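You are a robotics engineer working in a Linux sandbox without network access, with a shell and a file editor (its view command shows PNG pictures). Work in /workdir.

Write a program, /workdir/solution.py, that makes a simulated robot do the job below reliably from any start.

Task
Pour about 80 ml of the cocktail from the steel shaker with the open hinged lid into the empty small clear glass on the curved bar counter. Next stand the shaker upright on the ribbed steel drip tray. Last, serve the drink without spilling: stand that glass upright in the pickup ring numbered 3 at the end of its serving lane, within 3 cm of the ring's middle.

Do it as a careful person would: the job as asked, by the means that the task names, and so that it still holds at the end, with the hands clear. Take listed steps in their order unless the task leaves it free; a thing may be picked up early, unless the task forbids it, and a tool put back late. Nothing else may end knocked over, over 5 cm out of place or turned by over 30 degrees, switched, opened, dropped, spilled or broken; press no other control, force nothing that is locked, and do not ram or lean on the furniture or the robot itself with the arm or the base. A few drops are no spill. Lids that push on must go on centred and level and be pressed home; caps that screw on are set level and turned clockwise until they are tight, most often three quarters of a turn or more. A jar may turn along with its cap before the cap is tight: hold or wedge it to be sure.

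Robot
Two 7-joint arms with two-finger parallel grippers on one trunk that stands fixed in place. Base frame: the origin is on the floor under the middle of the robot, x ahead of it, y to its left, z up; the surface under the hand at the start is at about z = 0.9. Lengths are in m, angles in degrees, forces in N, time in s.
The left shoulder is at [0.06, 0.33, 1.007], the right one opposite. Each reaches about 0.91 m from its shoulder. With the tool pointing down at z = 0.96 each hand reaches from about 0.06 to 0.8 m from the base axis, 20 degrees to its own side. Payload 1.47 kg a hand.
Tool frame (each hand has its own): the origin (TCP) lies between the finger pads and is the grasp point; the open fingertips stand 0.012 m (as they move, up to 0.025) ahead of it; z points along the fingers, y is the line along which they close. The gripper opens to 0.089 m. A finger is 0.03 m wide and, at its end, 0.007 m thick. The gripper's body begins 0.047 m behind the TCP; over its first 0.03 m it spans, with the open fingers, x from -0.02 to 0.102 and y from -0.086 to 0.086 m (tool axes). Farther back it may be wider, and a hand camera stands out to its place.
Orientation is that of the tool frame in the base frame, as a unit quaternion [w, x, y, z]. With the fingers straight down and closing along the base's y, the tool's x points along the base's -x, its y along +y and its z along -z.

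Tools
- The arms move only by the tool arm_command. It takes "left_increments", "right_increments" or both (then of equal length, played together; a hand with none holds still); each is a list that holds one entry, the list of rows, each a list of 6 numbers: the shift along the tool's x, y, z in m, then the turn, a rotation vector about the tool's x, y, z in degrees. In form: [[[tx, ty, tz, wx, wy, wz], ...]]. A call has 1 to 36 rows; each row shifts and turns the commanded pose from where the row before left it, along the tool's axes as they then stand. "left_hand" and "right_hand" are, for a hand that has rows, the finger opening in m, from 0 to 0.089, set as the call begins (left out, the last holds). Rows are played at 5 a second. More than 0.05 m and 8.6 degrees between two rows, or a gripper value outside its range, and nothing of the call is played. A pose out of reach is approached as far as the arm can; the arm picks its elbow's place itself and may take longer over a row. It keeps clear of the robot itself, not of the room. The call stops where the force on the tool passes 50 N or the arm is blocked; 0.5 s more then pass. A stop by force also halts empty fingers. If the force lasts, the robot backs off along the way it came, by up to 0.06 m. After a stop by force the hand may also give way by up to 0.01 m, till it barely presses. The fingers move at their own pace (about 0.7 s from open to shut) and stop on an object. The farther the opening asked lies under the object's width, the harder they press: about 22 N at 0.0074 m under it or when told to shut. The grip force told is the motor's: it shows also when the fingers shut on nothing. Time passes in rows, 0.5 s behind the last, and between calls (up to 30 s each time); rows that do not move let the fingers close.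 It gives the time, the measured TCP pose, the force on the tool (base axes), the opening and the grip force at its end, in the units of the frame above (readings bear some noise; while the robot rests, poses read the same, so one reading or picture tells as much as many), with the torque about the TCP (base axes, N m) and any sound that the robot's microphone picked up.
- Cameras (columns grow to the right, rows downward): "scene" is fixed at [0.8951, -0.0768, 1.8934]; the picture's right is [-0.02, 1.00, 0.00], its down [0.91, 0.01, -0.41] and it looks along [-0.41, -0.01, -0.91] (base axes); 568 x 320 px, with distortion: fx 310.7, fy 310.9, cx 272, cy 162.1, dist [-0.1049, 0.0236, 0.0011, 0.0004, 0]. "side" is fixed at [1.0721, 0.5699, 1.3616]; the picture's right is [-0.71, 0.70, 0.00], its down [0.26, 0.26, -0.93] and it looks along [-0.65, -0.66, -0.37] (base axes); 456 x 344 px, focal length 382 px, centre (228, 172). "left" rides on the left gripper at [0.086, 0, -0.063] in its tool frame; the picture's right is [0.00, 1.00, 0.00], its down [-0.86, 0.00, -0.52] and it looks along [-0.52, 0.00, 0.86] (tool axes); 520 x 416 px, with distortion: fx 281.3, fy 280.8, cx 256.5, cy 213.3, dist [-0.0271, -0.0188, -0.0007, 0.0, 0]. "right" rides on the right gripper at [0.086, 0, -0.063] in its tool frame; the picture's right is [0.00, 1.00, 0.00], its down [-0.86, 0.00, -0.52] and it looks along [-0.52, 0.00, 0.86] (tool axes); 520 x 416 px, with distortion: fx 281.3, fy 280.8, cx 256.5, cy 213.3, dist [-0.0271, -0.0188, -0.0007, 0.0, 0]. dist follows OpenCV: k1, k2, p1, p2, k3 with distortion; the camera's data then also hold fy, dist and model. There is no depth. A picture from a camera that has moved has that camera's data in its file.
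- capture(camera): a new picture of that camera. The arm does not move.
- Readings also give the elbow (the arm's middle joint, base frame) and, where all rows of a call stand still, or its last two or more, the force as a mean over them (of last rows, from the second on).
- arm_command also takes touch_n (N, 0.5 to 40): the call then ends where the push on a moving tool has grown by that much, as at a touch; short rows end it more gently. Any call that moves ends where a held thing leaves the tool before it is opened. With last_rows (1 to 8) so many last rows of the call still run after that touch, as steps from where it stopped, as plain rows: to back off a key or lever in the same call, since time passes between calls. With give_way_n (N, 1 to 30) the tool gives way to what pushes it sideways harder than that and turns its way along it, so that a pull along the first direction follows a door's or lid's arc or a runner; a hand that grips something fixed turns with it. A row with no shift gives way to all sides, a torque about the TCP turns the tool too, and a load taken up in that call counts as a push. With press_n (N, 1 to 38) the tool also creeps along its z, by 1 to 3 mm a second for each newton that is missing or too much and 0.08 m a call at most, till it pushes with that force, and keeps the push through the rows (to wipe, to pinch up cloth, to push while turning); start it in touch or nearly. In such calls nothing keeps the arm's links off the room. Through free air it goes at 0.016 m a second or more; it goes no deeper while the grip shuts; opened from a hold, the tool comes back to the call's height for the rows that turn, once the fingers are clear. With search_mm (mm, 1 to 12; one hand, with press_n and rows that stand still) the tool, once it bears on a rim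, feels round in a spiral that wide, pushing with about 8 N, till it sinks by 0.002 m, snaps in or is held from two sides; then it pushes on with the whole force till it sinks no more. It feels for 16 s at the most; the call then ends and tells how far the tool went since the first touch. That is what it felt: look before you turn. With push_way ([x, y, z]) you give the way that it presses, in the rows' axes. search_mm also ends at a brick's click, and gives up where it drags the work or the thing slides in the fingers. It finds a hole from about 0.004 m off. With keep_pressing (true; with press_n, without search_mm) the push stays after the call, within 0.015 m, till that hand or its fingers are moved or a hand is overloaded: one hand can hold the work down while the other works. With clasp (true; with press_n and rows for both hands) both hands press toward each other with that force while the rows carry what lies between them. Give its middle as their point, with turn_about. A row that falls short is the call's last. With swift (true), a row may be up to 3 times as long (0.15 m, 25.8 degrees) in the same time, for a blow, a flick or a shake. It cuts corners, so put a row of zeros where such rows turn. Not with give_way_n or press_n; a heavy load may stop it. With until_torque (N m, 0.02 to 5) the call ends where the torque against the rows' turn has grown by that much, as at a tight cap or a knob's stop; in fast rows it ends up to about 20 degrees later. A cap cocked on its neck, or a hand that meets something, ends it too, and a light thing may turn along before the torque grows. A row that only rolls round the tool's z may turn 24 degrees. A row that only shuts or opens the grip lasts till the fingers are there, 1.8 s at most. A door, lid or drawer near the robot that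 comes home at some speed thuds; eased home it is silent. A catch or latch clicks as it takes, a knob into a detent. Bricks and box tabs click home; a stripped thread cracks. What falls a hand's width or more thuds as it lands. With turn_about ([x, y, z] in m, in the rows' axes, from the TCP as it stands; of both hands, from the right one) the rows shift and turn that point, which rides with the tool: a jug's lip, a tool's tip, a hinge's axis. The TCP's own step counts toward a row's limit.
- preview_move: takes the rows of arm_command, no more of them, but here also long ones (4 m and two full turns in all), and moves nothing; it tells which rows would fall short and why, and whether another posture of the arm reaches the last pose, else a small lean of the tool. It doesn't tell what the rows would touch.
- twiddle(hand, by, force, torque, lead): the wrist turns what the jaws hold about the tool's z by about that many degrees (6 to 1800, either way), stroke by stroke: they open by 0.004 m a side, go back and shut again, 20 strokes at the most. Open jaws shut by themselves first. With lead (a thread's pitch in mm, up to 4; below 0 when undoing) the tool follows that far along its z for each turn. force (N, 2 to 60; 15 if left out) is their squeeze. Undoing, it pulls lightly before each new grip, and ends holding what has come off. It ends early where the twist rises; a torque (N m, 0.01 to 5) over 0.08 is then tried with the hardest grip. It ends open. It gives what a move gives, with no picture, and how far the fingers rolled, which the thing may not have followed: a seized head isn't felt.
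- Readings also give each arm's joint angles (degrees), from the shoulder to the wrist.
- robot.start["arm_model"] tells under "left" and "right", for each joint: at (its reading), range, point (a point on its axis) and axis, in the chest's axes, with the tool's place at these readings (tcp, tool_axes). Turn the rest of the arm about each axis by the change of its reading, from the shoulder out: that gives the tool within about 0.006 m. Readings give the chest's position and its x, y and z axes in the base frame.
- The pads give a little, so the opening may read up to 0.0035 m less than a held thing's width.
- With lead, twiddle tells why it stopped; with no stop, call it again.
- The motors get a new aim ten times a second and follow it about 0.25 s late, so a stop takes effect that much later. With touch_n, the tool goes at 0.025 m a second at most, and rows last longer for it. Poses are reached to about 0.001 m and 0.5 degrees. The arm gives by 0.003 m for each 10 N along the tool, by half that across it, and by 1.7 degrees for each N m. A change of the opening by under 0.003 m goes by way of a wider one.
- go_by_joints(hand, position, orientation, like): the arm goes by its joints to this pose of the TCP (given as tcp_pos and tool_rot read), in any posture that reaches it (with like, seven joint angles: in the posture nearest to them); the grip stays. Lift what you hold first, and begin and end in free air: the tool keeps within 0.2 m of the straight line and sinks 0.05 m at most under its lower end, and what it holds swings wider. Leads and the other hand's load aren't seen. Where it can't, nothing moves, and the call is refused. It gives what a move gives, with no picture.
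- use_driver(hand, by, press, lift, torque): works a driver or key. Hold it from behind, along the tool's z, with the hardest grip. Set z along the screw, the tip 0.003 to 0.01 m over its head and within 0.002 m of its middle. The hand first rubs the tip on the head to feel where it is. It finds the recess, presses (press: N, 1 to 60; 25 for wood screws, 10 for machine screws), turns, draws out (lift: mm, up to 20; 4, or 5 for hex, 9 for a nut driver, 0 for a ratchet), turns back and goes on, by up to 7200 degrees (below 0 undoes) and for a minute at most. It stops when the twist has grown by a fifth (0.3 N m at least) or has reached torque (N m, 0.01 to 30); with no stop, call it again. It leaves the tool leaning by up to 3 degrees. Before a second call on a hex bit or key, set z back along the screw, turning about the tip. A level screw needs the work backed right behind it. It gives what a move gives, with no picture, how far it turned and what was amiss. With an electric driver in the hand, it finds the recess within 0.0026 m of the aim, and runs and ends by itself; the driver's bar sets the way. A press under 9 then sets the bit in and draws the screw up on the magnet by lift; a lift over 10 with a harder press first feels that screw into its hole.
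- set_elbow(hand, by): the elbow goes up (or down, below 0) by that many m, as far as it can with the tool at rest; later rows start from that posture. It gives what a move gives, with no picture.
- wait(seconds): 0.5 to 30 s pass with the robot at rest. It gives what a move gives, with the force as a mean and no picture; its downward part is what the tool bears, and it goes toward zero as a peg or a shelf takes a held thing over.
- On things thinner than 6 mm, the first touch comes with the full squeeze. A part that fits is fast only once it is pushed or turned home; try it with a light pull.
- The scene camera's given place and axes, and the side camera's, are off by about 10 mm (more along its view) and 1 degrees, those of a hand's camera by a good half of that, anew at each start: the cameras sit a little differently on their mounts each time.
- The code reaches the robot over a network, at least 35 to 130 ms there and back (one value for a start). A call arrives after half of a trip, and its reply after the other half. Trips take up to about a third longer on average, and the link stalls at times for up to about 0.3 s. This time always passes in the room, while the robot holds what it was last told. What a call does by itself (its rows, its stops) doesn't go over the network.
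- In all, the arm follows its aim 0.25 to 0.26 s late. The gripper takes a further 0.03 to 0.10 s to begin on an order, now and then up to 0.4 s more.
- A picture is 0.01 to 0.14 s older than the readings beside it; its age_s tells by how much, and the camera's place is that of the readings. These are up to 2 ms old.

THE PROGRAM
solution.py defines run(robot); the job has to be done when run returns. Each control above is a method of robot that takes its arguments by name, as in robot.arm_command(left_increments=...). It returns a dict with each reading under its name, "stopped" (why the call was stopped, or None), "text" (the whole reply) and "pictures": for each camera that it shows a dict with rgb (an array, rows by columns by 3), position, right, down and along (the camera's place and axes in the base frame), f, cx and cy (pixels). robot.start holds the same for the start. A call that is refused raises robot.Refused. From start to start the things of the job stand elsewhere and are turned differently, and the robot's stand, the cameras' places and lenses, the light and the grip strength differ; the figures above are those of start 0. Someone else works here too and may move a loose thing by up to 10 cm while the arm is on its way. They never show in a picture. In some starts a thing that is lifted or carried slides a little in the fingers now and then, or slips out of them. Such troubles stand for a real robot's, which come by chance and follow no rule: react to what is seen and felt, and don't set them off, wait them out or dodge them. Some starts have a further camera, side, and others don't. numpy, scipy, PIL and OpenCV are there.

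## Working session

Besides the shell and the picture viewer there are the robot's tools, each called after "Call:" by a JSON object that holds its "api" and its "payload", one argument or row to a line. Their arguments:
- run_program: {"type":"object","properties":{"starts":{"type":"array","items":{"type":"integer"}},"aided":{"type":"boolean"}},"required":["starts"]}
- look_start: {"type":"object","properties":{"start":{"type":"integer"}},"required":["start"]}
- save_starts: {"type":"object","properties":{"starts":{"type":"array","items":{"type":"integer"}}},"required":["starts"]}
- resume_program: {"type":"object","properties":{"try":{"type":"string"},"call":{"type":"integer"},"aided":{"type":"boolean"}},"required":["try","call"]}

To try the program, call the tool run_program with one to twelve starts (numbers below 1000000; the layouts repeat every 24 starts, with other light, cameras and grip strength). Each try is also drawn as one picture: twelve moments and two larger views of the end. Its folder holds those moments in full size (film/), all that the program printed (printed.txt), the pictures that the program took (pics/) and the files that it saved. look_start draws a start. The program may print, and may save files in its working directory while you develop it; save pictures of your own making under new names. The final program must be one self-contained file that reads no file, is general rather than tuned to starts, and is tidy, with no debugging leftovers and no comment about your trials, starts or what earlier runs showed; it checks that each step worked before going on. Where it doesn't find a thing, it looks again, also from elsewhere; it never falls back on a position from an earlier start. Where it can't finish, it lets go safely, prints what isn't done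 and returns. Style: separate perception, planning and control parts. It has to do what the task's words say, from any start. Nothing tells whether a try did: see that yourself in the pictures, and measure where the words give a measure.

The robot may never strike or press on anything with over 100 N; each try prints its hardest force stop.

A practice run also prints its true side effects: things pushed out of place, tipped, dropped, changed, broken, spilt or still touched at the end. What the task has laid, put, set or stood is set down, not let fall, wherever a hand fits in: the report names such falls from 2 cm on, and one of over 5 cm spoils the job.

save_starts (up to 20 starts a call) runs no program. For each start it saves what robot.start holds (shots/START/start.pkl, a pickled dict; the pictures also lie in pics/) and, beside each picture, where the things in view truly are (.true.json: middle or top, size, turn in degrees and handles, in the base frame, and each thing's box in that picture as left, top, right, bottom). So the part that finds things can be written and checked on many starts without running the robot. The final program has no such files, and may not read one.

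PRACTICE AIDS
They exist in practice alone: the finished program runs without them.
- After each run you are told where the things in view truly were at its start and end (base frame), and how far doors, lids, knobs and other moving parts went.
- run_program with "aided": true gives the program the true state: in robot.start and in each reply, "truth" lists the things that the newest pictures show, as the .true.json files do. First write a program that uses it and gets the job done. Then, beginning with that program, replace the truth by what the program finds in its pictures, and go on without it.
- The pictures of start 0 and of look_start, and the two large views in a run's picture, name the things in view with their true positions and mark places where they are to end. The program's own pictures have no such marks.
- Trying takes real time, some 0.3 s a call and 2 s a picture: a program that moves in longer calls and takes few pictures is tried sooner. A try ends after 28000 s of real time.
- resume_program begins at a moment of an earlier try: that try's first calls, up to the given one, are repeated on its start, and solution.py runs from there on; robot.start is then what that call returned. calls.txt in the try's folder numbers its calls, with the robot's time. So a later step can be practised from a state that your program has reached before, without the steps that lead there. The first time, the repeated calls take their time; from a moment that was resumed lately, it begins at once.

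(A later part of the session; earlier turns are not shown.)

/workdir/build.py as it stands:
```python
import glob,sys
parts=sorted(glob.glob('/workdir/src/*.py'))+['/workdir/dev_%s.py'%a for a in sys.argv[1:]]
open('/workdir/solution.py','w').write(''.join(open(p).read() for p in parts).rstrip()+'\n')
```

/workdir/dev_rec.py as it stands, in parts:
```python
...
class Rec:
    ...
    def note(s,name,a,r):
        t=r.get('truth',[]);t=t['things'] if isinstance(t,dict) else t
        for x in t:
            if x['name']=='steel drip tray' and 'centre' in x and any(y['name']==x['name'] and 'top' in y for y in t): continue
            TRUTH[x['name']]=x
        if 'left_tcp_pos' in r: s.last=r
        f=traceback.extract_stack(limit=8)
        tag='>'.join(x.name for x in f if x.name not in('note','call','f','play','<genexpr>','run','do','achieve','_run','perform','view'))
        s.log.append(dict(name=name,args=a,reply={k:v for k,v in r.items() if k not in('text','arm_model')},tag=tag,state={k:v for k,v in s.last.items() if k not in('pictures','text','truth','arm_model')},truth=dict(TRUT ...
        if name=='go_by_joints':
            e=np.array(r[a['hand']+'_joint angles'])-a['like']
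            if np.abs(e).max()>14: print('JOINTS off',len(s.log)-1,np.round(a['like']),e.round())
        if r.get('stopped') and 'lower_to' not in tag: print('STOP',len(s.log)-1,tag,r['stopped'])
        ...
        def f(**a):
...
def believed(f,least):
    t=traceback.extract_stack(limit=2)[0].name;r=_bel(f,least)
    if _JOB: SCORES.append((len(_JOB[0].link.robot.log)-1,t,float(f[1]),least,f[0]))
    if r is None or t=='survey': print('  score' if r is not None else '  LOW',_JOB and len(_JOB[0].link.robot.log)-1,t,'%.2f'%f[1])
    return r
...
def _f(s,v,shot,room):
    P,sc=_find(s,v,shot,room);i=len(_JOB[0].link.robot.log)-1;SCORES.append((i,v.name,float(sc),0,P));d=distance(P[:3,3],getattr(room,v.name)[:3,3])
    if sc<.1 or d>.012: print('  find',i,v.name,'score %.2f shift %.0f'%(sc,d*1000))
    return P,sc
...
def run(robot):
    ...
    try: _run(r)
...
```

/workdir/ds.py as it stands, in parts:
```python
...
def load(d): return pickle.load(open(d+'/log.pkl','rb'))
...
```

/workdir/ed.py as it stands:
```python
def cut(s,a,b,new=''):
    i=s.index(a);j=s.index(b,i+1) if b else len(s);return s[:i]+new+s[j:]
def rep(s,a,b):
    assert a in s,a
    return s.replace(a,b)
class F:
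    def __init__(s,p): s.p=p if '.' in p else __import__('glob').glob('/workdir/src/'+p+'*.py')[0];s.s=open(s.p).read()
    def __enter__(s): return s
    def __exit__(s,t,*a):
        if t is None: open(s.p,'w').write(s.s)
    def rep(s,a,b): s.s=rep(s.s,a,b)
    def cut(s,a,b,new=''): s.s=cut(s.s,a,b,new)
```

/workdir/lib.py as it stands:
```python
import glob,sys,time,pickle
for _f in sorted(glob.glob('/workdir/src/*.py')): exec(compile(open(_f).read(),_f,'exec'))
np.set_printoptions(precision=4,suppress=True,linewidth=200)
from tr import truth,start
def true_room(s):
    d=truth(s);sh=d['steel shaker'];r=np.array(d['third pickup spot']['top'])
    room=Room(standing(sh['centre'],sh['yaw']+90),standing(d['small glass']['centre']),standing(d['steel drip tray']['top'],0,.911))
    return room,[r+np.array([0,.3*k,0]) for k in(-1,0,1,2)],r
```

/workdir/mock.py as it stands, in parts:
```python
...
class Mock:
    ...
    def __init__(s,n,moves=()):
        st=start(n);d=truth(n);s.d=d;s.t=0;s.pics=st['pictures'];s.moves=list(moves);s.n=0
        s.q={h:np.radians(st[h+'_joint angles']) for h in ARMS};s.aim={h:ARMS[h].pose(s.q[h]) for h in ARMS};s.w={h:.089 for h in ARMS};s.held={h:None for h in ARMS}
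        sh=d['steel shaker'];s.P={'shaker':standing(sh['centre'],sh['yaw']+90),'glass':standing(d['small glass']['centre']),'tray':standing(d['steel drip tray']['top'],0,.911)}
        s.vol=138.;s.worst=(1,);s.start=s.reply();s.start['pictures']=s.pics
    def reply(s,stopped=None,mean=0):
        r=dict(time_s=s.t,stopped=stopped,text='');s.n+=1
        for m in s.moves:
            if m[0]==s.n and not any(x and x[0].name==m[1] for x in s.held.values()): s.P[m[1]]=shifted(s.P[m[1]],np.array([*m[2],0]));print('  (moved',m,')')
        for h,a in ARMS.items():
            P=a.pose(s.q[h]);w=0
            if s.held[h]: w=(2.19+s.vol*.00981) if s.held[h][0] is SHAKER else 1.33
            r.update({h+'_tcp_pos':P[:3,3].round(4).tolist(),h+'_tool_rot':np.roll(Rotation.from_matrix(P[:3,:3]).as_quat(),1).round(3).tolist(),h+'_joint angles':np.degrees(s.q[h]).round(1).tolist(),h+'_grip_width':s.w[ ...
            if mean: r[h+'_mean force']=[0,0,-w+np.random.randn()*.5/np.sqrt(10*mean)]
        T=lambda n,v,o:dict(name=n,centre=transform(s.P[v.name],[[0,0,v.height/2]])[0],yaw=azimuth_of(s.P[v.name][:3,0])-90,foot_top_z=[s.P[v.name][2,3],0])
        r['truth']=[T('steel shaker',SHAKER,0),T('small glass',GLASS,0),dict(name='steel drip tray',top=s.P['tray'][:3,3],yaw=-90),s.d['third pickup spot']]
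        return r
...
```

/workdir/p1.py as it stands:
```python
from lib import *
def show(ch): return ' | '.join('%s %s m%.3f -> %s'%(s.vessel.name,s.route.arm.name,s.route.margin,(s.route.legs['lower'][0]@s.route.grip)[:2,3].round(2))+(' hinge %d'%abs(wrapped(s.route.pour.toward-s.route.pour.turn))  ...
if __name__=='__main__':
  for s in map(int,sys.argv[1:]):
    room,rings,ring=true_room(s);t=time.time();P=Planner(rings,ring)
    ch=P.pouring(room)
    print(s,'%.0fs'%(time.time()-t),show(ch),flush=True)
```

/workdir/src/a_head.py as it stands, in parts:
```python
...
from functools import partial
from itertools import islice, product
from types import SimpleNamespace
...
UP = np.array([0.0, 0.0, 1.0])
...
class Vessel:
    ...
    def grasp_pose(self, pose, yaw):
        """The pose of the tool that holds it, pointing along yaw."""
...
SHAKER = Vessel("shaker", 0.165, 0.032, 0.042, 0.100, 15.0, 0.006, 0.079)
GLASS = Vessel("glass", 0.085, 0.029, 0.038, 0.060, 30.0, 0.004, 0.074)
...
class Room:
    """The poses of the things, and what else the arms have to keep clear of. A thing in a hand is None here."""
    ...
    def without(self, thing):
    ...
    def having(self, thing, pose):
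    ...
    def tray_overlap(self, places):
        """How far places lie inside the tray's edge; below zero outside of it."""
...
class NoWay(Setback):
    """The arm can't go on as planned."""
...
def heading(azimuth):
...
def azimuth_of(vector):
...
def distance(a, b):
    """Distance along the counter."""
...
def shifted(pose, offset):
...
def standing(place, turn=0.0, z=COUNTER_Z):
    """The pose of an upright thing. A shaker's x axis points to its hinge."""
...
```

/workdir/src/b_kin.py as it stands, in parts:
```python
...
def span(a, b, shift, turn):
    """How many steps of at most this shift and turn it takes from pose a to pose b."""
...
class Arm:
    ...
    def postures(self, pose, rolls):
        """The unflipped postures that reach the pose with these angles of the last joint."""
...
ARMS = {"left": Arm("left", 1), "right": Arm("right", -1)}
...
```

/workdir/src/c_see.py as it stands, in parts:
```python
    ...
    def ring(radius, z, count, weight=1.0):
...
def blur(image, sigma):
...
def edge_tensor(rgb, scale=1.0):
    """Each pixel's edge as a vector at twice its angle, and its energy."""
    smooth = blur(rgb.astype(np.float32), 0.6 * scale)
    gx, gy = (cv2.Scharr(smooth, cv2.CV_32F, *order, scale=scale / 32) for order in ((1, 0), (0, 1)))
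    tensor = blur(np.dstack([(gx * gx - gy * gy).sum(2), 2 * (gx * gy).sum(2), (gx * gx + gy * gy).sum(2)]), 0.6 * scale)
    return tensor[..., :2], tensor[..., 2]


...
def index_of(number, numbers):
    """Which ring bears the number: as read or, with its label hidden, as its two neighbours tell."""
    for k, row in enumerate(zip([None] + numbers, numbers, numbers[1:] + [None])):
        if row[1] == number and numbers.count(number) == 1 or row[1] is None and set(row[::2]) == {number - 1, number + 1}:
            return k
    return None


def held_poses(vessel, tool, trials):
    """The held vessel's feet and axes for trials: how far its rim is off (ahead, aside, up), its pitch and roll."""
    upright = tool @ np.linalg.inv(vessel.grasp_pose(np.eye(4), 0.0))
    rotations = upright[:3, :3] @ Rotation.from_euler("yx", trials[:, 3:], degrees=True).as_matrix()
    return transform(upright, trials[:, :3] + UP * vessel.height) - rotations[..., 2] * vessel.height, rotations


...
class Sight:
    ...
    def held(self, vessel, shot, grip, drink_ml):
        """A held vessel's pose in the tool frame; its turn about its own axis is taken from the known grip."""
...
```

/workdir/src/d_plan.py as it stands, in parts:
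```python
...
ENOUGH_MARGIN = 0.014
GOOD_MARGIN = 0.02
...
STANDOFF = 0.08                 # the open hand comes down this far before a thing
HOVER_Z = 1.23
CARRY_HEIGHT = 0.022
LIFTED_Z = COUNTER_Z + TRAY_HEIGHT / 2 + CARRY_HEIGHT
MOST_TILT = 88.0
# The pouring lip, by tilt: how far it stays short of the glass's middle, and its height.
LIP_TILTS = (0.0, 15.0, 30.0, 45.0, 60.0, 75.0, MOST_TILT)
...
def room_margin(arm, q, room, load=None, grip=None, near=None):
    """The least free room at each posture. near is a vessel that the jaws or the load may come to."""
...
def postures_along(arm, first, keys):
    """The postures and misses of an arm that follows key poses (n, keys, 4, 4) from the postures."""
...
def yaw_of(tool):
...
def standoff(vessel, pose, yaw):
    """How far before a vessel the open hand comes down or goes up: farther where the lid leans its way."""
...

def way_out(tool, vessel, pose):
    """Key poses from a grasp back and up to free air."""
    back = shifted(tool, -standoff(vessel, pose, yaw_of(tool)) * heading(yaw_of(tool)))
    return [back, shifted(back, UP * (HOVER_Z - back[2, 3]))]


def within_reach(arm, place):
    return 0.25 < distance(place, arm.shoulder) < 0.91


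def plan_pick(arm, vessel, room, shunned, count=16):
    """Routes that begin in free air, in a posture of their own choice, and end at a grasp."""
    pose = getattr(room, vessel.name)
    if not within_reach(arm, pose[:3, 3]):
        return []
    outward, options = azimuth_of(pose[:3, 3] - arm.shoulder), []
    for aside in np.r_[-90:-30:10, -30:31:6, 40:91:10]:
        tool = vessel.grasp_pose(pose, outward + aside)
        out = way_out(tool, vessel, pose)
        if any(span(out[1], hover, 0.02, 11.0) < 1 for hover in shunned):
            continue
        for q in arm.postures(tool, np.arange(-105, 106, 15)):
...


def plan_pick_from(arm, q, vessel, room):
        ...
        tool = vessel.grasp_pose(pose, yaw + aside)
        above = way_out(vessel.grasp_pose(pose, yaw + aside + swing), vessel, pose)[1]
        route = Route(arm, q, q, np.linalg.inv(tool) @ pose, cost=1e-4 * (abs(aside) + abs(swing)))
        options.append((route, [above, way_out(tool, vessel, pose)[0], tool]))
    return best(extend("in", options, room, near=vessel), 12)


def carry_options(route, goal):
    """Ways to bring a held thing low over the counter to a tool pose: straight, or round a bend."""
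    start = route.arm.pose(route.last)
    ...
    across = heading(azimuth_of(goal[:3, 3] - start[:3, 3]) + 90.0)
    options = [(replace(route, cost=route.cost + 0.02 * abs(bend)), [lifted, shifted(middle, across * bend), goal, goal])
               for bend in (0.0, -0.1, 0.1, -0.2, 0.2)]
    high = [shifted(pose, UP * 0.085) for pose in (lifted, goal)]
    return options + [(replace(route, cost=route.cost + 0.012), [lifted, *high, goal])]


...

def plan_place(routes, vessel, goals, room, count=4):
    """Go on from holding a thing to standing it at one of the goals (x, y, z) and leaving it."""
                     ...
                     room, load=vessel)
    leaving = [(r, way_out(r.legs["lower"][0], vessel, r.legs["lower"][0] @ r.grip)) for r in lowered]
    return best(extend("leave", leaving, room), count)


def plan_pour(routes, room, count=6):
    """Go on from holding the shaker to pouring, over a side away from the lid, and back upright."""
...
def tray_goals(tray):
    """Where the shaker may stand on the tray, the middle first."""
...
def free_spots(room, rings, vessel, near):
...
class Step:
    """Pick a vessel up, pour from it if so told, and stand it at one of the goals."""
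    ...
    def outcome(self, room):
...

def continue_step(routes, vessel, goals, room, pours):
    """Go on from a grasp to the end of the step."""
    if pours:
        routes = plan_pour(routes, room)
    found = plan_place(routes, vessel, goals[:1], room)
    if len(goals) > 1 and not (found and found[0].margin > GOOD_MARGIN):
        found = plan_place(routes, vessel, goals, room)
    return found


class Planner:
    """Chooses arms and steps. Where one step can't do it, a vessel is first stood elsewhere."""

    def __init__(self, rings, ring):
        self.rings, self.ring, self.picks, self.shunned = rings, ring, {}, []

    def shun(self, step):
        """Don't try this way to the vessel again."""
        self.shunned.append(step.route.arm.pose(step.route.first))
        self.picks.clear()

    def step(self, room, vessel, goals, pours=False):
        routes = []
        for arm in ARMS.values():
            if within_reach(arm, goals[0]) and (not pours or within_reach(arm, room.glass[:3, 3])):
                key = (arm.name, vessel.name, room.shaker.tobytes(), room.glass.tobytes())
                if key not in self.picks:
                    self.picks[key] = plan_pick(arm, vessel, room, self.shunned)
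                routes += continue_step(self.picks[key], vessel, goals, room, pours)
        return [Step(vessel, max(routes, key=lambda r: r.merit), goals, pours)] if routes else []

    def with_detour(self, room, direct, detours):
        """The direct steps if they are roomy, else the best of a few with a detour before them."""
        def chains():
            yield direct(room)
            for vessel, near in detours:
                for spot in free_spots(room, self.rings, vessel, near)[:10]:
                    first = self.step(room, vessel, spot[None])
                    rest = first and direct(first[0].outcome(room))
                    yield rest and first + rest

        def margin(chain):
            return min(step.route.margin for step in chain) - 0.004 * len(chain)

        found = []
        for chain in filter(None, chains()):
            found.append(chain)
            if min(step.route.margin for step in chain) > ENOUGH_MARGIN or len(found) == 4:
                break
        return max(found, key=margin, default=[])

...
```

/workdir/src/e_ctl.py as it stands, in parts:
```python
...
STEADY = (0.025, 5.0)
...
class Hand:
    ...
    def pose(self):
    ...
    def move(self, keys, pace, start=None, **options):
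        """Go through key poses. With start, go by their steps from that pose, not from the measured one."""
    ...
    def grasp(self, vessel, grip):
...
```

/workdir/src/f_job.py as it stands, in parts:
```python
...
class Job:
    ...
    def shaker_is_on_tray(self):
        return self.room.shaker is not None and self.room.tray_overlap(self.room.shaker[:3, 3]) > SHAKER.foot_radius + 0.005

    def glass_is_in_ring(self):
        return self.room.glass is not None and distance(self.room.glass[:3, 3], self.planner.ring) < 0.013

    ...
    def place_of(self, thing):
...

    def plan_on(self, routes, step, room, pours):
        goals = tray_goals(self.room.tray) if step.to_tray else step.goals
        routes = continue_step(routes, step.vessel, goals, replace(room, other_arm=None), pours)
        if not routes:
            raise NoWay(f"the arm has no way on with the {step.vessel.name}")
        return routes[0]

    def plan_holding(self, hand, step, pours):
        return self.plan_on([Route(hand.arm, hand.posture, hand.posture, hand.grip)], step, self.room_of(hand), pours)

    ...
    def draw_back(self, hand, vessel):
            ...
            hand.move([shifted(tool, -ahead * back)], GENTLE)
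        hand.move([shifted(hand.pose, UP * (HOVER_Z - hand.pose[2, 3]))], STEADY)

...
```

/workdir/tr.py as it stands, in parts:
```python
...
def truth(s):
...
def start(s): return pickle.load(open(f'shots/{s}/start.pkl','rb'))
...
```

```bash
cd /workdir && export OMP_NUM_THREADS=1 && cp -r src /tmp/src_014 && cat > e5.py <<'E'
from ed import F
with F('d') as f:
    f.rep('def plan_place(routes, vessel, goals, room, count=4):','def plan_place(routes, vessel, goals, room, count=16):')
    f.cut('def continue_step(',None,'''def continue_step(routes, vessel, goals, room, pours):
    """The steps, best first, that go on from a grasp."""
    if pours:
        routes = plan_pour(routes, room)
    found = plan_place(routes, vessel, goals[:1], room)
    if len(goals) > 1 and not (found and found[0].margin > GOOD_MARGIN):
        found = plan_place(routes, vessel, goals, room)
    return [Step(vessel, route, goals, pours) for route in found]


def roomiest(chains):
    """The first roomy chain of steps, else the best of the first few."""
    def margin(chain):
        return min(step.route.margin for step in chain)

    found = []
    for chain in islice(filter(None, chains), 4):
        found.append(chain)
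        if margin(chain) > ENOUGH_MARGIN:
            break
    return max(found, key=lambda chain: margin(chain) - 0.004 * len(chain), default=[])


class Planner:
    """Chooses arms and chains of steps. Where one step can't do it, a vessel is first stood elsewhere."""

    def __init__(self, rings, ring):
        self.rings, self.ring, self.picks, self.shunned = rings, ring, {}, []

    def shun(self, step):
        """Don't try this way to the vessel again."""
        self.shunned.append(step.route.arm.pose(step.route.first))
        self.picks.clear()

    def steps(self, room, vessel, goals, pours=False):
        """The ways in which either arm can do a step, best first."""
        steps = []
        for arm in ARMS.values():
            if within_reach(arm, goals[0]) and (not pours or within_reach(arm, room.glass[:3, 3])):
                key = (arm.name, vessel.name, room.shaker.tobytes(), room.glass.tobytes())
                if key not in self.picks:
                    self.picks[key] = plan_pick(arm, vessel, room, self.shunned)
                steps += continue_step(self.picks[key], vessel, goals, room, pours)
        return sorted(steps, key=lambda step: -step.route.merit)

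    def then_serve(self, steps, room):
        """One of these steps with the shaker that leaves the way free for the glass, and the step that serves."""
        def chains():
            tried = []
            for step in steps:
                after = step.outcome(room)
                if all(span(after.shaker, pose, 0.04, 12.0) > 1 for pose in tried):
                    tried.append(after.shaker)
                    serve = self.serve_at_once(after)
                    yield serve and [step] + serve

        return roomiest(chains())

    def detours(self, room, direct, vessel, near):
        """Chains that first stand a vessel at a free spot."""
        for spot in free_spots(room, self.rings, vessel, near)[:10]:
            first = self.steps(room, vessel, spot[None])[:1]
            rest = first and direct(first[0].outcome(room))
            yield rest and first + rest

    def with_detours(self, room, direct, *detours):
        return roomiest(chain([direct(room)], *(self.detours(room, direct, *detour) for detour in detours)))

    def pour_at_once(self, room):
        if distance(room.glass[:3, 3], self.ring) < 0.06:
            return []
        return self.then_serve(self.steps(room, SHAKER, tray_goals(room.tray), pours=True), room)

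    def stow_at_once(self, room):
        return self.then_serve(self.steps(room, SHAKER, tray_goals(room.tray)), room)

    def serve_at_once(self, room):
        return self.steps(room, GLASS, self.ring[None])[:1]

    def pouring(self, room):
        return self.with_detours(room, self.pour_at_once, (GLASS, MIDFIELD), (SHAKER, (0.62, 0.25)))

    def stowing(self, room):
        return self.with_detours(room, self.stow_at_once, (SHAKER, (0.62, 0.0)), (GLASS, MIDFIELD))

    def serving(self, room):
        """Where the shaker bars the way, it is stood on the tray anew."""
        return (self.with_detours(room, self.serve_at_once, (GLASS, MIDFIELD), (GLASS, room.glass[:3, 3]))
                or self.stow_at_once(room))
''')
    f.rep('''    def margin(chain):
        return min(step.route.margin for step in chain)

    found = []
    for chain in islice(filter(None, chains), 4):
        found.append(chain)
        if margin(chain) > ENOUGH_MARGIN:
            break
    return max(found, key=lambda chain: margin(chain) - 0.004 * len(chain), default=[])''','''    def margin(steps):
        return min(step.route.margin for step in steps)

    found = []
    for steps in islice(filter(None, chains), 4):
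        found.append(steps)
        if margin(steps) > ENOUGH_MARGIN:
            break
    return max(found, key=lambda steps: margin(steps) - 0.004 * len(steps), default=[])''')
    f.rep('MOST_TILT = 88.0\n','MIDFIELD = (0.68, 0.04)         # both arms work with ease here\nMOST_TILT = 88.0\n')
with F('a') as f:
    f.rep('from itertools import islice, product','from itertools import chain, islice, product')
with F('f') as f:
    f.cut('    def plan_on(','    def plan_holding','''    def plan_on(self, routes, step, room, pours):
        """The best way on from a grasp; the shaker should come to stand so that the glass can be served."""
        goals, room = tray_goals(self.room.tray) if step.to_tray else step.goals, replace(room, other_arm=None)
        steps = continue_step(routes, step.vessel, goals, room, pours)
        if not steps:
            raise NoWay(f"the arm has no way on with the {step.vessel.name}")
        return (step.to_tray and self.planner.then_serve(steps, room) or steps)[0].route

''')
E
python e5.py; cat > q1.py <<'E'
from ds import *
from p1 import show
d='runs/014_start210';L=load(d);off,rings,ring=pickle.load(open(d+'/sight.pkl','rb'))
j=L[49]['job'];room=Room(j['shaker'],j['glass'],j['tray']);P=Planner([r[:3,3] for r in rings],j['ring'])
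t=time.time();ch=P.pouring(room);print(show(ch),time.time()-t);print('planned turn',azimuth_of(ch[0].outcome(room).shaker[:,0]),ch[0].outcome(room).shaker[:3,3])
j=L[-1]['job'];room=Room(j['shaker'],j['glass'],j['tray']);print('actual',azimuth_of(j['shaker'][:,0]),j['shaker'][:3,3],j['glass'][:3,3])
t=time.time();print(show(P.serving(room)),time.time()-t)
t=time.time();print(show(P.stow_at_once(room)),time.time()-t)
E
python q1.py
```

```text
shaker right m0.020 -> [ 0.51 -0.3 ] hinge 122 | glass right m0.030 -> [0.8  0.07] 2.3402161598205566
planned turn -62.2517397604135 [ 0.5105 -0.2975  0.911 ]
actual 2.263004034471674 [ 0.5119 -0.3014  0.911 ] [ 0.8945 -0.2495  0.9   ]
shaker left m0.029 -> [ 0.51 -0.3 ] | glass right m0.017 -> [0.8  0.07] 9.445893049240112
shaker left m0.029 -> [ 0.51 -0.3 ] | glass right m0.017 -> [0.8  0.07] 2.6233913898468018
```

```bash
cd /workdir && export OMP_NUM_THREADS=1 && python - <<'E'
from ed import F
with F('d') as f:
    f.rep('''        return self.with_detours(room, self.stow_at_once, (SHAKER, (0.62, 0.0)), (GLASS, MIDFIELD))
''','''        return (self.with_detours(room, self.stow_at_once, (SHAKER, (0.62, 0.0)), (GLASS, MIDFIELD))
                or self.steps(room, SHAKER, tray_goals(room.tray))[:1])
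''')
with F('dev_rec.py') as f:
    f.rep("if r is None or t=='survey':","if r is None and t not in('find',) or t=='survey':")
    f.rep("if sc<.1 or d>.012: print","if 'confirm' in [x.name for x in traceback.extract_stack(limit=2)]: return P,sc\n    if sc<.1 or d>.012: print")
E
cat > mc.py <<'E'
"""mock runs with the mover: python mc.py seed0 seed1 [mix]"""
import sys,io,contextlib
a,b=int(sys.argv[1]),int(sys.argv[2]);mix=len(sys.argv)>3 and sys.argv[3]=='mix'
from mock import *
class M(Mock):
    def __init__(s,n,rng):
        s.rng=rng;s.mv=None;super().__init__(n)
        if mix:
            for _ in range(1000):
                k=rng.integers(24,size=2);sh=np.array(truth(int(k[0]))['steel shaker']['centre'])+rng.normal(0,.02,3);g=np.array(truth(int(k[1]))['small glass']['centre'])+rng.normal(0,.02,3)
                r=Room(tray=s.P['tray'])
                if distance(sh,g)>.2 and r.tray_overlap(sh)<-.08 and r.tray_overlap(g)<-.08 and min(distance(x,s.d['third pickup spot']['top']) for x in (g,sh))>.09 and max(min(distance(x,a.shoulder) for a in ARMS.values()) for x in (g,sh))<.89: break
            s.P['shaker']=standing(sh,rng.uniform(-180,180));s.P['glass']=standing(g);pics=s.start['pictures'];s.start=s.reply();s.start['pictures']=pics
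        else: s.mv=(rng.choice(['glass','glass','glass','shaker']),rng.choice([0,1]))
        s.desc='shaker %s %.0f glass %s tray %s ring %s'%(s.P['shaker'][:2,3].round(3),azimuth_of(s.P['shaker'][:,0]),s.P['glass'][:2,3].round(3),s.P['tray'][:2,3].round(3),np.round(s.d['third pickup spot']['top'][:2],3))
    def reply(s,stopped=None,mean=0):
        if s.mv and not any(s.held.values()) and (s.mv[0]=='shaker' or not s.mv[1] or s.vol<100):
            n=s.mv[0];p=s.P[n][:3,3];tc=[s.aim[h][:3,3] for h in ARMS]
            if min(np.linalg.norm(t-p-[0,0,.1]) for t in tc)<.17:
                o=s.P['shaker' if n=='glass' else 'glass'][:3,3]
                for _ in range(200):
                    q=p+heading(s.rng.uniform(0,360))*s.rng.uniform(.06,.1)
                    if distance(q,o)>.13 and Room(tray=s.P['tray']).tray_overlap(q)<-.05 and q[0]>.38 and min(distance(q,t) for t in tc)>.08 and min(distance(q,a.shoulder) for a in ARMS.values())<.89:
                        s.P[n]=shifted(s.P[n],q-p);print('  (moved',n,q.round(3),')');break
                s.mv=None
        return super().reply(stopped,mean)
for seed in range(a,b):
    buf=io.StringIO();t=time.time()
    with contextlib.redirect_stdout(buf):
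        m=M(seed%24,np.random.default_rng(seed));os.chdir('/tmp');run(m);os.chdir('/workdir')
    o=buf.getvalue();ok='Done:' in o and m.worst[0]>0.003
    print(seed,'OK ' if ok else 'BAD','steps',o.count(' step '),'setbacks',o.count('Setback'),'worst',m.worst,'%.0fs'%(time.time()-t),flush=True)
    if not ok: print('   ',m.desc);print('\n'.join('      '+l for l in o.split('\n') if 'gauge' not in l and 'find' not in l),flush=True)
E
python build.py aided rec; (nohup python mc.py 0 48 > /tmp/mc1.txt 2>&1 &) ; (nohup python mc.py 1000 1060 mix > /tmp/mc2.txt 2>&1 &); sleep 560; cat /tmp/mc1.txt /tmp/mc2.txt
```

```text
0 OK  steps 4 setbacks 1 worst (0.0207, 129, 'right') 74s
1 OK  steps 3 setbacks 1 worst (0.0204, 95, 'left') 23s
2 OK  steps 3 setbacks 1 worst (0.0205, 103, 'right') 31s
3 OK  steps 3 setbacks 1 worst (0.0207, 116, 'left') 63s
4 OK  steps 2 setbacks 1 worst (0.0207, 104, 'left') 24s
5 OK  steps 3 setbacks 1 worst (0.0205, 94, 'left') 34s
6 OK  steps 3 setbacks 1 worst (0.0207, 104, 'left') 28s
7 OK  steps 3 setbacks 1 worst (0.0152, 7, 'left', 'joints') 19s
8 OK  steps 4 setbacks 1 worst (0.0118, 86, 'left') 85s
9 OK  steps 3 setbacks 1 worst (0.0205, 102, 'left') 20s
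10 OK  steps 4 setbacks 1 worst (0.0205, 149, 'left') 41s
11 OK  steps 4 setbacks 1 worst (0.0204, 138, 'left') 62s
1000 OK  steps 3 setbacks 0 worst (0.0205, 128, 'right') 40s
1001 OK  steps 2 setbacks 0 worst (0.0202, 106, 'right') 28s
1002 OK  steps 2 setbacks 0 worst (0.0206, 66, 'left') 27s
1003 OK  steps 2 setbacks 0 worst (0.0206, 66, 'left') 27s
1004 OK  steps 2 setbacks 0 worst (0.0206, 62, 'right') 25s
1005 OK  steps 2 setbacks 0 worst (0.0205, 98, 'right') 22s
1006 OK  steps 2 setbacks 0 worst (0.0161, 118, 'right') 13s
1007 OK  steps 3 setbacks 0 worst (0.0205, 130, 'right') 39s
1008 OK  steps 3 setbacks 0 worst (0.0077, 75, 'left') 156s
1009 OK  steps 2 setbacks 0 worst (0.0205, 106, 'left') 15s
1010 OK  steps 3 setbacks 0 worst (0.0204, 131, 'right') 41s
1011 OK  steps 3 setbacks 0 worst (0.0205, 129, 'left') 45s
1012 OK  steps 2 setbacks 0 worst (0.0205, 87, 'right') 18s
1013 OK  steps 2 setbacks 0 worst (0.0207, 87, 'left') 26s
```

```bash
cd /workdir; ps aux | grep -c 'mc.py'; cat /tmp/mc1.txt /tmp/mc2.txt
```

```text
3
0 OK  steps 4 setbacks 1 worst (0.0207, 129, 'right') 74s
1 OK  steps 3 setbacks 1 worst (0.0204, 95, 'left') 23s
2 OK  steps 3 setbacks 1 worst (0.0205, 103, 'right') 31s
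3 OK  steps 3 setbacks 1 worst (0.0207, 116, 'left') 63s
4 OK  steps 2 setbacks 1 worst (0.0207, 104, 'left') 24s
5 OK  steps 3 setbacks 1 worst (0.0205, 94, 'left') 34s
6 OK  steps 3 setbacks 1 worst (0.0207, 104, 'left') 28s
7 OK  steps 3 setbacks 1 worst (0.0152, 7, 'left', 'joints') 19s
8 OK  steps 4 setbacks 1 worst (0.0118, 86, 'left') 85s
9 OK  steps 3 setbacks 1 worst (0.0205, 102, 'left') 20s
10 OK  steps 4 setbacks 1 worst (0.0205, 149, 'left') 41s
11 OK  steps 4 setbacks 1 worst (0.0204, 138, 'left') 62s
12 OK  steps 4 setbacks 1 worst (0.0206, 128, 'right') 72s
13 OK  steps 3 setbacks 1 worst (0.0206, 107, 'right') 34s
14 OK  steps 3 setbacks 1 worst (0.0204, 91, 'left') 31s
15 OK  steps 3 setbacks 1 worst (0.0204, 101, 'right') 39s
16 OK  steps 3 setbacks 1 worst (0.0208, 89, 'left') 20s
17 OK  steps 3 setbacks 1 worst (0.017, 146, 'right') 28s
18 OK  steps 3 setbacks 1 worst (0.0204, 107, 'right') 23s
19 OK  steps 3 setbacks 1 worst (0.0205, 106, 'left') 34s
20 OK  steps 3 setbacks 1 worst (0.0202, 121, 'right') 28s
21 OK  steps 4 setbacks 1 worst (0.0206, 93, 'left') 51s
22 OK  steps 3 setbacks 1 worst (0.0205, 110, 'right') 23s
23 OK  steps 3 setbacks 1 worst (0.0178, 109, 'right', 'joints') 31s
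24 OK  steps 3 setbacks 1 worst (0.0205, 76, 'left') 45s
1000 OK  steps 3 setbacks 0 worst (0.0205, 128, 'right') 40s
1001 OK  steps 2 setbacks 0 worst (0.0202, 106, 'right') 28s
1002 OK  steps 2 setbacks 0 worst (0.0206, 66, 'left') 27s
1003 OK  steps 2 setbacks 0 worst (0.0206, 66, 'left') 27s
1004 OK  steps 2 setbacks 0 worst (0.0206, 62, 'right') 25s
1005 OK  steps 2 setbacks 0 worst (0.0205, 98, 'right') 22s
1006 OK  steps 2 setbacks 0 worst (0.0161, 118, 'right') 13s
1007 OK  steps 3 setbacks 0 worst (0.0205, 130, 'right') 39s
1008 OK  steps 3 setbacks 0 worst (0.0077, 75, 'left') 156s
1009 OK  steps 2 setbacks 0 worst (0.0205, 106, 'left') 15s
1010 OK  steps 3 setbacks 0 worst (0.0204, 131, 'right') 41s
1011 OK  steps 3 setbacks 0 worst (0.0205, 129, 'left') 45s
1012 OK  steps 2 setbacks 0 worst (0.0205, 87, 'right') 18s
1013 OK  steps 2 setbacks 0 worst (0.0207, 87, 'left') 26s
1014 OK  steps 3 setbacks 0 worst (0.0205, 123, 'right') 51s
1015 OK  steps 2 setbacks 0 worst (0.0152, 8, 'left', 'joints') 21s
1016 OK  steps 3 setbacks 0 worst (0.0205, 119, 'right') 40s
1017 OK  steps 2 setbacks 0 worst (0.0205, 90, 'right') 21s
1018 OK  steps 2 setbacks 0 worst (0.0206, 90, 'right') 27s
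1019 OK  steps 2 setbacks 0 worst (0.0205, 98, 'right') 25s
1020 OK  steps 2 setbacks 0 worst (0.0205, 64, 'left') 17s
1021 OK  steps 3 setbacks 0 worst (0.0207, 127, 'right') 36s
1022 OK  steps 2 setbacks 0 worst (0.0205, 109, 'left') 29s
1023 OK  steps 3 setbacks 0 worst (0.0206, 129, 'left') 38s
1024 OK  steps 2 setbacks 0 worst (0.0207, 91, 'left') 24s
1025 OK  steps 2 setbacks 0 worst (0.0207, 107, 'left') 30s
1026 OK  steps 2 setbacks 0 worst (0.0205, 98, 'left') 22s
1027 OK  steps 2 setbacks 0 worst (0.0205, 119, 'left') 26s
1028 OK  steps 2 setbacks 0 worst (0.0205, 101, 'right') 26s
```

```bash
cd /workdir && cat > lint.py <<'E'
import glob,re,ast,collections
src=''.join(open(p).read() for p in sorted(glob.glob('src/*.py')))
t=ast.parse(src);names=collections.Counter(re.findall(r'[A-Za-z_]\w*',src))
defs=set()
for n in ast.walk(t):
    if isinstance(n,(ast.FunctionDef,ast.ClassDef)): defs.add(n.name)
    if isinstance(n,ast.Name) and isinstance(n.ctx,ast.Store): defs.add(n.id)
    if isinstance(n,ast.Attribute) and isinstance(n.ctx,ast.Store): defs.add(n.attr)
    if isinstance(n,ast.alias): defs.add(n.asname or n.name)
    if isinstance(n,ast.arg): defs.add(n.arg)
print('once:',sorted(d for d in defs if names[d]<2))
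for f in ast.walk(t):
    if isinstance(f,ast.FunctionDef):
        st={n.id for n in ast.walk(f) if isinstance(n,ast.Name) and isinstance(n.ctx,ast.Store)}|{a.arg for a in f.args.args}
        ld={n.id for n in ast.walk(f) if isinstance(n,ast.Name) and isinstance(n.ctx,ast.Load)}
        if st-ld-{'_','self'}: print('unused in',f.name,st-ld-{'_','self'})
for p in sorted(glob.glob('src/*.py')):
    for i,l in enumerate(open(p),1):
        if len(l.rstrip())>120: print(p,i,len(l),l.strip()[:100])
print(src.count('\n'),'lines')
E
python lint.py; sleep 420; grep -c OK /tmp/mc1.txt /tmp/mc2.txt; grep -v ' OK ' /tmp/mc1.txt /tmp/mc2.txt
```

```text
once: []
src/c_see.py 126 122 tensor = blur(np.dstack([(gx * gx - gy * gy).sum(2), 2 * (gx * gy).sum(2), (gx * gx + gy * gy).sum(2
src/c_see.py 364 124 if row[1] == number and numbers.count(number) == 1 or row[1] is None and set(row[::2]) == {number - 
src/d_plan.py 203 122 options = [(replace(route, cost=route.cost + 0.02 * abs(bend)), [lifted, shifted(middle, across * be
src/f_job.py 55 125 return self.room.shaker is not None and self.room.tray_overlap(self.room.shaker[:3, 3]) > SHAKER.foo
1877 lines
/tmp/mc1.txt:34
/tmp/mc2.txt:42
/tmp/mc1.txt:28 BAD steps 2 setbacks 1 worst (0.0206, 109, 'left') 31s
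/tmp/mc1.txt:    shaker [0.697 0.004] -33 glass [ 0.851 -0.048] tray [ 0.51  -0.334] ring [0.792 0.024]
/tmp/mc1.txt:      t=34 call 28 step shaker left pours [ 0.51  -0.334  0.911] m 0.018
/tmp/mc1.txt:      t=359 call 124 step glass right  [0.785 0.024 0.9  ] m 0.031
/tmp/mc1.txt:        (moved glass [ 0.919 -0.108  0.9  ] )
/tmp/mc1.txt:      Setback: the glass has been moved.
/tmp/mc1.txt:      Stopped: neither arm has a way to do the next step.
/tmp/mc1.txt:      Not done: serving the glass in ring 3.
/tmp/mc1.txt:      sim 388 s, real 31 s, cpu 30 s, 145 calls
/tmp/mc1.txt:      
```

```bash
cd /workdir && export OMP_NUM_THREADS=1 && cat > q2.py <<'E'
from ds import *
a=ARMS['right']
for pitch in (30,25,20,15,10):
    v=replace(GLASS,grip_pitch=pitch);out=[]
    for r in np.arange(.85,.97,.005):
        P=standing(a.shoulder+heading(10)*r);T=v.grasp_pose(P,10);q=a.postures(T,np.arange(-105,106,15))
        if len(q):
            m=room_margin(a,q,Room());out.append((round(r,3),round(m.max(),3),int(np.degrees(q[m.argmax(),3]))))
    print(pitch,[tuple(map(float,o)) for o in out[-6:]])
print(start(0)['arm_model']['left'])
for s in range(24):
    r,_,ring=true_room(s);print(s,*['%.3f'%min(distance(p,x.shoulder) for x in ARMS.values()) for p in (r.glass[:3,3],r.shaker[:3,3],ring)],'| base %.3f %.3f'%(np.hypot(*r.glass[:2,3]),np.hypot(*r.shaker[:2,3])),r.glass[:2,3])
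E
python q2.py; cat k8.py; python k8.py 'runs/0*' 2>&1 | tail -20
```

```text
30 [(0.875, 0.044, 53.0), (0.88, 0.044, 50.0), (0.885, 0.044, 50.0), (0.89, 0.043, 47.0), (0.895, 0.034, 42.0), (0.9, 0.021, 36.0)]
25 [(0.88, 0.044, 49.0), (0.885, 0.044, 50.0), (0.89, 0.044, 49.0), (0.895, 0.041, 46.0), (0.9, 0.032, 41.0), (0.905, 0.018, 35.0)]
20 [(0.88, 0.036, 47.0), (0.885, 0.036, 48.0), (0.89, 0.036, 48.0), (0.895, 0.036, 43.0), (0.9, 0.032, 42.0), (0.905, 0.022, 37.0)]
15 [(0.88, 0.026, 39.0), (0.885, 0.026, 40.0), (0.89, 0.026, 40.0), (0.895, 0.026, 39.0), (0.9, 0.015, 38.0), (0.905, 0.01, 33.0)]
10 [(0.875, 0.017, 48.0), (0.88, 0.017, 44.0), (0.885, 0.017, 39.0), (0.89, 0.017, 36.0), (0.895, 0.016, 33.0), (0.9, 0.003, 28.0)]
{'at': [42.64, -10.49, 1.56, 75.05, 0.33, 115.44, -135.67], 'range': [[-175.0, 175.0], [-116.0, 118.0], [-175.0, 175.0], [-3.0, 181.0], [-175.0, 175.0], [-95.0, 178.0], [-175.0, 175.0]], 'point': [[0.06, 0.33, 0.0], [0.06, 0.33, 0.0], [0.0208, 0.3661, 0.2881], [0.0578, 0.3301, 0.2977], [0.2549, 0.137, 0.5148], [0.2549, 0.137, 0.5148], [0.3093, 0.0839, 0.4178]], 'axis': [[0.0, 0.0, -1.0], [0.6774, 0.7356, 0.0], [0.1339, -0.1233, -0.9833], [0.6969, 0.7172, 0.005], [-0.6462, 0.6308, -0.4295], [0.6986, 0.7155, -0.0002], [0.0002, 0.0001, 1.0]], 'slides': [False, False, False, False, False, False, False], 'tcp': [0.3093, 0.0839, 0.268], 'tool_axes': [[-1.0, -0.0001, 0.0002], [-0.0001, 1.0, -0.0001], [-0.0002, -0.0001, -1.0]]}
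0 0.610 0.467 0.760 | base 0.730 0.535 [ 0.669 -0.293]
1 0.816 0.478 0.793 | base 0.848 0.560 [0.842 0.098]
2 0.618 0.449 0.760 | base 0.723 0.618 [0.674 0.263]
3 0.538 0.631 0.793 | base 0.544 0.683 [ 0.538 -0.083]
4 0.840 0.716 0.793 | base 0.852 0.697 [ 0.851 -0.048]
5 0.660 0.504 0.775 | base 0.632 0.467 [0.632 0.001]
6 0.861 0.724 0.688 | base 0.940 0.895 [0.914 0.221]
7 0.871 0.778 0.840 | base 0.950 0.804 [ 0.924 -0.221]
8 0.869 0.890 0.789 | base 0.922 0.950 [ 0.91 -0.15]
9 0.791 0.638 0.775 | base 0.832 0.674 [ 0.823 -0.122]
10 0.797 0.763 0.775 | base 0.876 0.850 [ 0.849 -0.217]
11 0.685 0.541 0.775 | base 0.815 0.595 [ 0.745 -0.33 ]
12 0.718 0.799 0.775 | base 0.820 0.793 [ 0.775 -0.267]
13 0.723 0.411 0.734 | base 0.737 0.451 [0.734 0.068]
14 0.789 0.448 0.760 | base 0.777 0.407 [0.777 0.001]
15 0.713 0.502 0.760 | base 0.732 0.565 [ 0.728 -0.081]
16 0.791 0.558 0.682 | base 0.848 0.704 [0.833 0.161]
17 0.524 0.542 0.775 | base 0.688 0.536 [ 0.583 -0.365]
18 0.833 0.526 0.775 | base 0.922 0.485 [ 0.889 -0.244]
19 0.690 0.356 0.760 | base 0.714 0.511 [ 0.708 -0.092]
20 0.682 0.706 0.760 | base 0.789 0.727 [ 0.74  -0.275]
21 0.843 0.603 0.775 | base 0.897 0.662 [ 0.884 -0.15 ]
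22 0.861 0.547 0.793 | base 0.923 0.569 [ 0.907 -0.173]
23 0.538 0.683 0.760 | base 0.493 0.707 [ 0.493 -0.011]
"""true moves of standing things between readings"""
from ds import *
for d in sorted(glob.glob(sys.argv[1])):
    try: L=load(d)
    except Exception: continue
    if not isinstance(L[0],dict): continue
    for n in('steel shaker','small glass','steel drip tray'):
        for i in range(1,len(L)):
            a,b=L[i-1],L[i]
            if n not in a.get('truth',{}) or not b.get('job') : continue
            if any(x[0] and x[0] in n for e in(a,b) for x in (e['job'] or {'loads':{}})['loads'].values()): continue
            p,q=[np.array(e['truth'][n].get('centre',e['truth'][n].get('top'))) for e in(a,b)]
            if distance(p,q)>.004: print(d[5:],i,n,p,((q-p)*1000).round(),b['tag'][-40:])
009_start48 32 small glass [ 0.669 -0.293  0.943] [ 73. -14.   0.] _p>approach>move
009_start56 32 small glass [ 0.91  -0.15   0.943] [-38. -37.   6.] _p>approach>move
009_start56 34 small glass [ 0.872 -0.185  0.95 ] [-24.  -9.  -7.] recover>free_hand>draw_back>move
012_start108 39 small glass [ 0.775 -0.267  0.943] [ 17. -77.   0.] _p>approach>move
013_start138 73 steel shaker [ 0.481 -0.019  0.983] [-3. -5.  0.] free_hand>put_down>draw_back>move
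```

```bash
cd /workdir && export OMP_NUM_THREADS=1 && cat > q3.py <<'E'
from ds import *
from p1 import show
room,rings,ring=true_room(28);a=ARMS['right'];P=Planner(rings,ring)
room=room.having(GLASS,standing((.919,-.108)))
print('no shaker',len(plan_pick(a,GLASS,room.without(SHAKER),[])))
for turn in range(-180,180,45):
    r=room.having(SHAKER,standing(room.tray[:3,3],turn,.911));pk=plan_pick(a,GLASS,r,[]);print(turn,show(P.serve_at_once(r)),len(pk),[round(p.margin,3) for p in pk])
r=room.having(SHAKER,standing((.5,.3),0,.9));pk=plan_pick(a,GLASS,r,[]);print(show(P.serve_at_once(r)),[round(p.margin,3) for p in pk])
v=GLASS;pose=r.glass;outward=azimuth_of(pose[:3,3]-a.shoulder)
for aside in np.r_[-30:31:6]:
    tool=v.grasp_pose(pose,outward+aside);Q=a.postures(tool,np.arange(-105,106,15));out=way_out(tool,v,pose)
    if len(Q):
        q,miss=postures_along(a,Q,np.array([out]*len(Q)));first=Q
        jump=np.degrees(np.abs(np.diff(np.concatenate([first[:, None], q], 1), axis=1)).max(2))
        print(aside,len(Q),room_margin(a,q,r,near=v).min(1),jump.max(1),miss.max(1))
E
python q3.py
```

```text
no shaker 0
-180  0 []
-135  0 []
-90  0 []
-45  0 []
0  0 []
45  0 []
90  0 []
135  0 []
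 []
-24 3 [0.0093 0.0145 0.0103] [18.3748 17.7179 18.2152] [0.0287 0.0172 0.0266]
-18 5 [0.0377 0.0422 0.0418 0.0368 0.0328] [13.8572 14.1051 13.9484 13.7627 14.4704] [0.016  0.0088 0.0099 0.0166 0.0183]
-12 4 [0.0437 0.0439 0.0439 0.0439] [12.5938 13.0558 13.0631 12.6171] [0.0145 0.0077 0.0071 0.0117]
-6 6 [0.0438 0.0439 0.044  0.044  0.0439 0.0427] [12.0175 12.6287 12.7251 12.4488 11.8411 12.7429] [0.0142 0.0079 0.0059 0.0101 0.0151 0.0134]
0 7 [ 0.0439  0.044   0.044   0.044   0.0439 -0.0015 -0.0015] [11.7473 12.4649 12.6332 12.4649 11.7473 12.7518 12.7518] [0.0144 0.0088 0.0054 0.0088 0.0144 0.0093 0.0093]
6 6 [0.0439 0.044  0.044  0.0439 0.0438 0.0437] [11.8411 12.4488 12.7251 12.6287 12.0175 12.7429] [0.0151 0.0101 0.0059 0.0079 0.0142 0.0134]
12 4 [0.0439 0.0435 0.0439 0.0437] [12.6171 13.0631 13.0558 12.5938] [0.0117 0.0071 0.0077 0.0145]
18 5 [0.0368 0.0418 0.0422 0.0377 0.0328] [13.7627 13.9484 14.1051 13.8572 14.4704] [0.0166 0.0099 0.0088 0.016  0.0183]
24 3 [0.0103 0.0145 0.0093] [18.2152 17.7179 18.3748] [0.0266 0.0172 0.0287]
```

```bash
cd /workdir && export OMP_NUM_THREADS=1 && python - <<'E'
from ed import F
with F('d') as f:
    f.cut('def way_out(','def within_reach','''def hover_above(arm, tool):
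    """The pose in free air over a tool pose; far out, it is drawn in toward the shoulder."""
    outward = heading(azimuth_of(tool[:3, 3] - arm.shoulder))
    excess = max(distance(tool[:3, 3], arm.shoulder) - HOVER_REACH, 0.0)
    return shifted(tool, UP * (HOVER_Z - tool[2, 3]) - outward * excess)


def way_out(arm, tool, vessel, pose):
    """Key poses from a grasp back and up to free air."""
    back = shifted(tool, -standoff(vessel, pose, yaw_of(tool)) * heading(yaw_of(tool)))
    return [back, hover_above(arm, back)]


''')
    f.rep('HOVER_Z = 1.23\n','HOVER_Z = 1.23\nHOVER_REACH = 0.775\n')
    f.rep('out = way_out(tool, vessel, pose)','out = way_out(arm, tool, vessel, pose)')
    f.rep('above = way_out(vessel.grasp_pose','above = way_out(arm, vessel.grasp_pose')
    f.rep('[above, way_out(tool, vessel, pose)[0], tool]','[above, way_out(arm, tool, vessel, pose)[0], tool]')
    f.rep('way_out(r.legs["lower"][0], vessel,','way_out(r.arm, r.legs["lower"][0], vessel,')
    f.rep('''    options = [(replace(route, cost=route.cost + 0.02 * abs(bend)), [lifted, shifted(middle, across * bend), goal, goal])
               for bend in (0.0, -0.1, 0.1, -0.2, 0.2)]
    high = [shifted(pose, UP * 0.085) for pose in (lifted, goal)]
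    return options + [(replace(route, cost=route.cost + 0.012), [lifted, *high, goal])]''','''    ways = [(0.02 * abs(bend), [shifted(middle, across * bend), goal]) for bend in (0.0, -0.1, 0.1, -0.2, 0.2)]
    ways.append((0.012, [shifted(pose, UP * 0.085) for pose in (lifted, goal)]))
    return [(replace(route, cost=route.cost + cost), [lifted, *way, goal]) for cost, way in ways]''')
    f.rep('"""Ways to bring a held thing low over the counter to a tool pose: straight, or round a bend."""','"""Ways to bring a held thing to a tool pose: low over the counter, straight or round a bend, or higher up."""')
with F('f') as f:
    f.rep('hand.move([shifted(hand.pose, UP * (HOVER_Z - hand.pose[2, 3]))], STEADY)','hand.move([hover_above(hand.arm, hand.pose)], STEADY)')
    f.rep('''        return self.room.shaker is not None and self.room.tray_overlap(self.room.shaker[:3, 3]) > SHAKER.foot_radius + 0.005
''','''        least = SHAKER.foot_radius + 0.005
        return self.room.shaker is not None and self.room.tray_overlap(self.place_of(SHAKER)) > least
''')
    f.rep('distance(self.room.glass[:3, 3], self.planner.ring) < 0.013','distance(self.place_of(GLASS), self.planner.ring) < 0.013')
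with F('c') as f:
    f.rep('''    tensor = blur(np.dstack([(gx * gx - gy * gy).sum(2), 2 * (gx * gy).sum(2), (gx * gx + gy * gy).sum(2)]), 0.6 * scale)
''','''    tensor = blur(np.dstack([part.sum(2) for part in (gx * gx - gy * gy, 2 * gx * gy, gx * gx + gy * gy)]), 0.6 * scale)
''')
    f.cut('    for k, row in enumerate(zip(','def held_poses','''    if numbers.count(number) == 1:
        return numbers.index(number)
    for k in range(1, len(numbers) - 1):
        if numbers[k] is None and {numbers[k - 1], numbers[k + 1]} == {number - 1, number + 1}:
            return k
    return None


''')
E
python lint.py; sed -i 's/^v=GLASS;pose.*/sys.exit()/' q3.py; python q3.py;  grep -c OK /tmp/mc1.txt /tmp/mc2.txt; grep -v ' OK ' /tmp/mc1.txt /tmp/mc2.txt | grep -v '28 BAD' | tail -n +10
```

```text
once: []
1887 lines
no shaker 0
-180  0 []
-135  0 []
-90  0 []
-45  0 []
0  0 []
45  0 []
90  0 []
135  0 []
 []
/tmp/mc1.txt:35
/tmp/mc2.txt:43
```

```bash
cd /workdir && export OMP_NUM_THREADS=1 && cat > q4.py <<'E'
from ds import *
a=ARMS['right'];v=GLASS
for R in(.87,.887,.897):
    pose=standing(a.shoulder+heading(14)*R);tool=v.grasp_pose(pose,14);Q=a.postures(tool,[0]);out=way_out(a,tool,v,pose)
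    q,miss=postures_along(a,Q,np.array([out]*len(Q)));print(R,miss[0],np.degrees(Q[0]).round(),np.degrees(q[0,:,3]).round())
E
python q4.py; ps aux | grep mc.py | head; tail -2 /tmp/mc1.txt /tmp/mc2.txt
```

```text
0.87 [0.0027 0.0017 0.0012 0.0009 0.0006 0.0006 0.0006 0.0006 0.0006 0.0006 0.0007 0.0007 0.0007 0.0008 0.0009] [14. 58.  0. 61.  0.  1.  0.] [70. 79. 86. 92. 92. 92. 91. 90. 89. 87. 85. 82. 79. 75. 71.]
0.887 [0.0054 0.0024 0.0016 0.0012 0.0006 0.0006 0.0006 0.0006 0.0006 0.0006 0.0006 0.0006 0.0007 0.0007 0.0008] [14. 64. -0. 50.  0.  6.  0.] [62. 72. 80. 87. 87. 87. 87. 87. 86. 84. 83. 80. 78. 74. 71.]
0.897 [0.0123 0.003  0.0019 0.0014 0.0006 0.0006 0.0006 0.0006 0.0006 0.0006 0.0006 0.0006 0.0007 0.0007 0.0008] [14. 69. -0. 41.  0. 10.  0.] [57. 67. 76. 83. 84. 85. 85. 85. 84. 83. 81. 79. 77. 74. 71.]
agent     5598  0.0  0.0   4320  2548 ?        S    22:05   0:00 grep mc.py
tail: option used in invalid context -- 2
```

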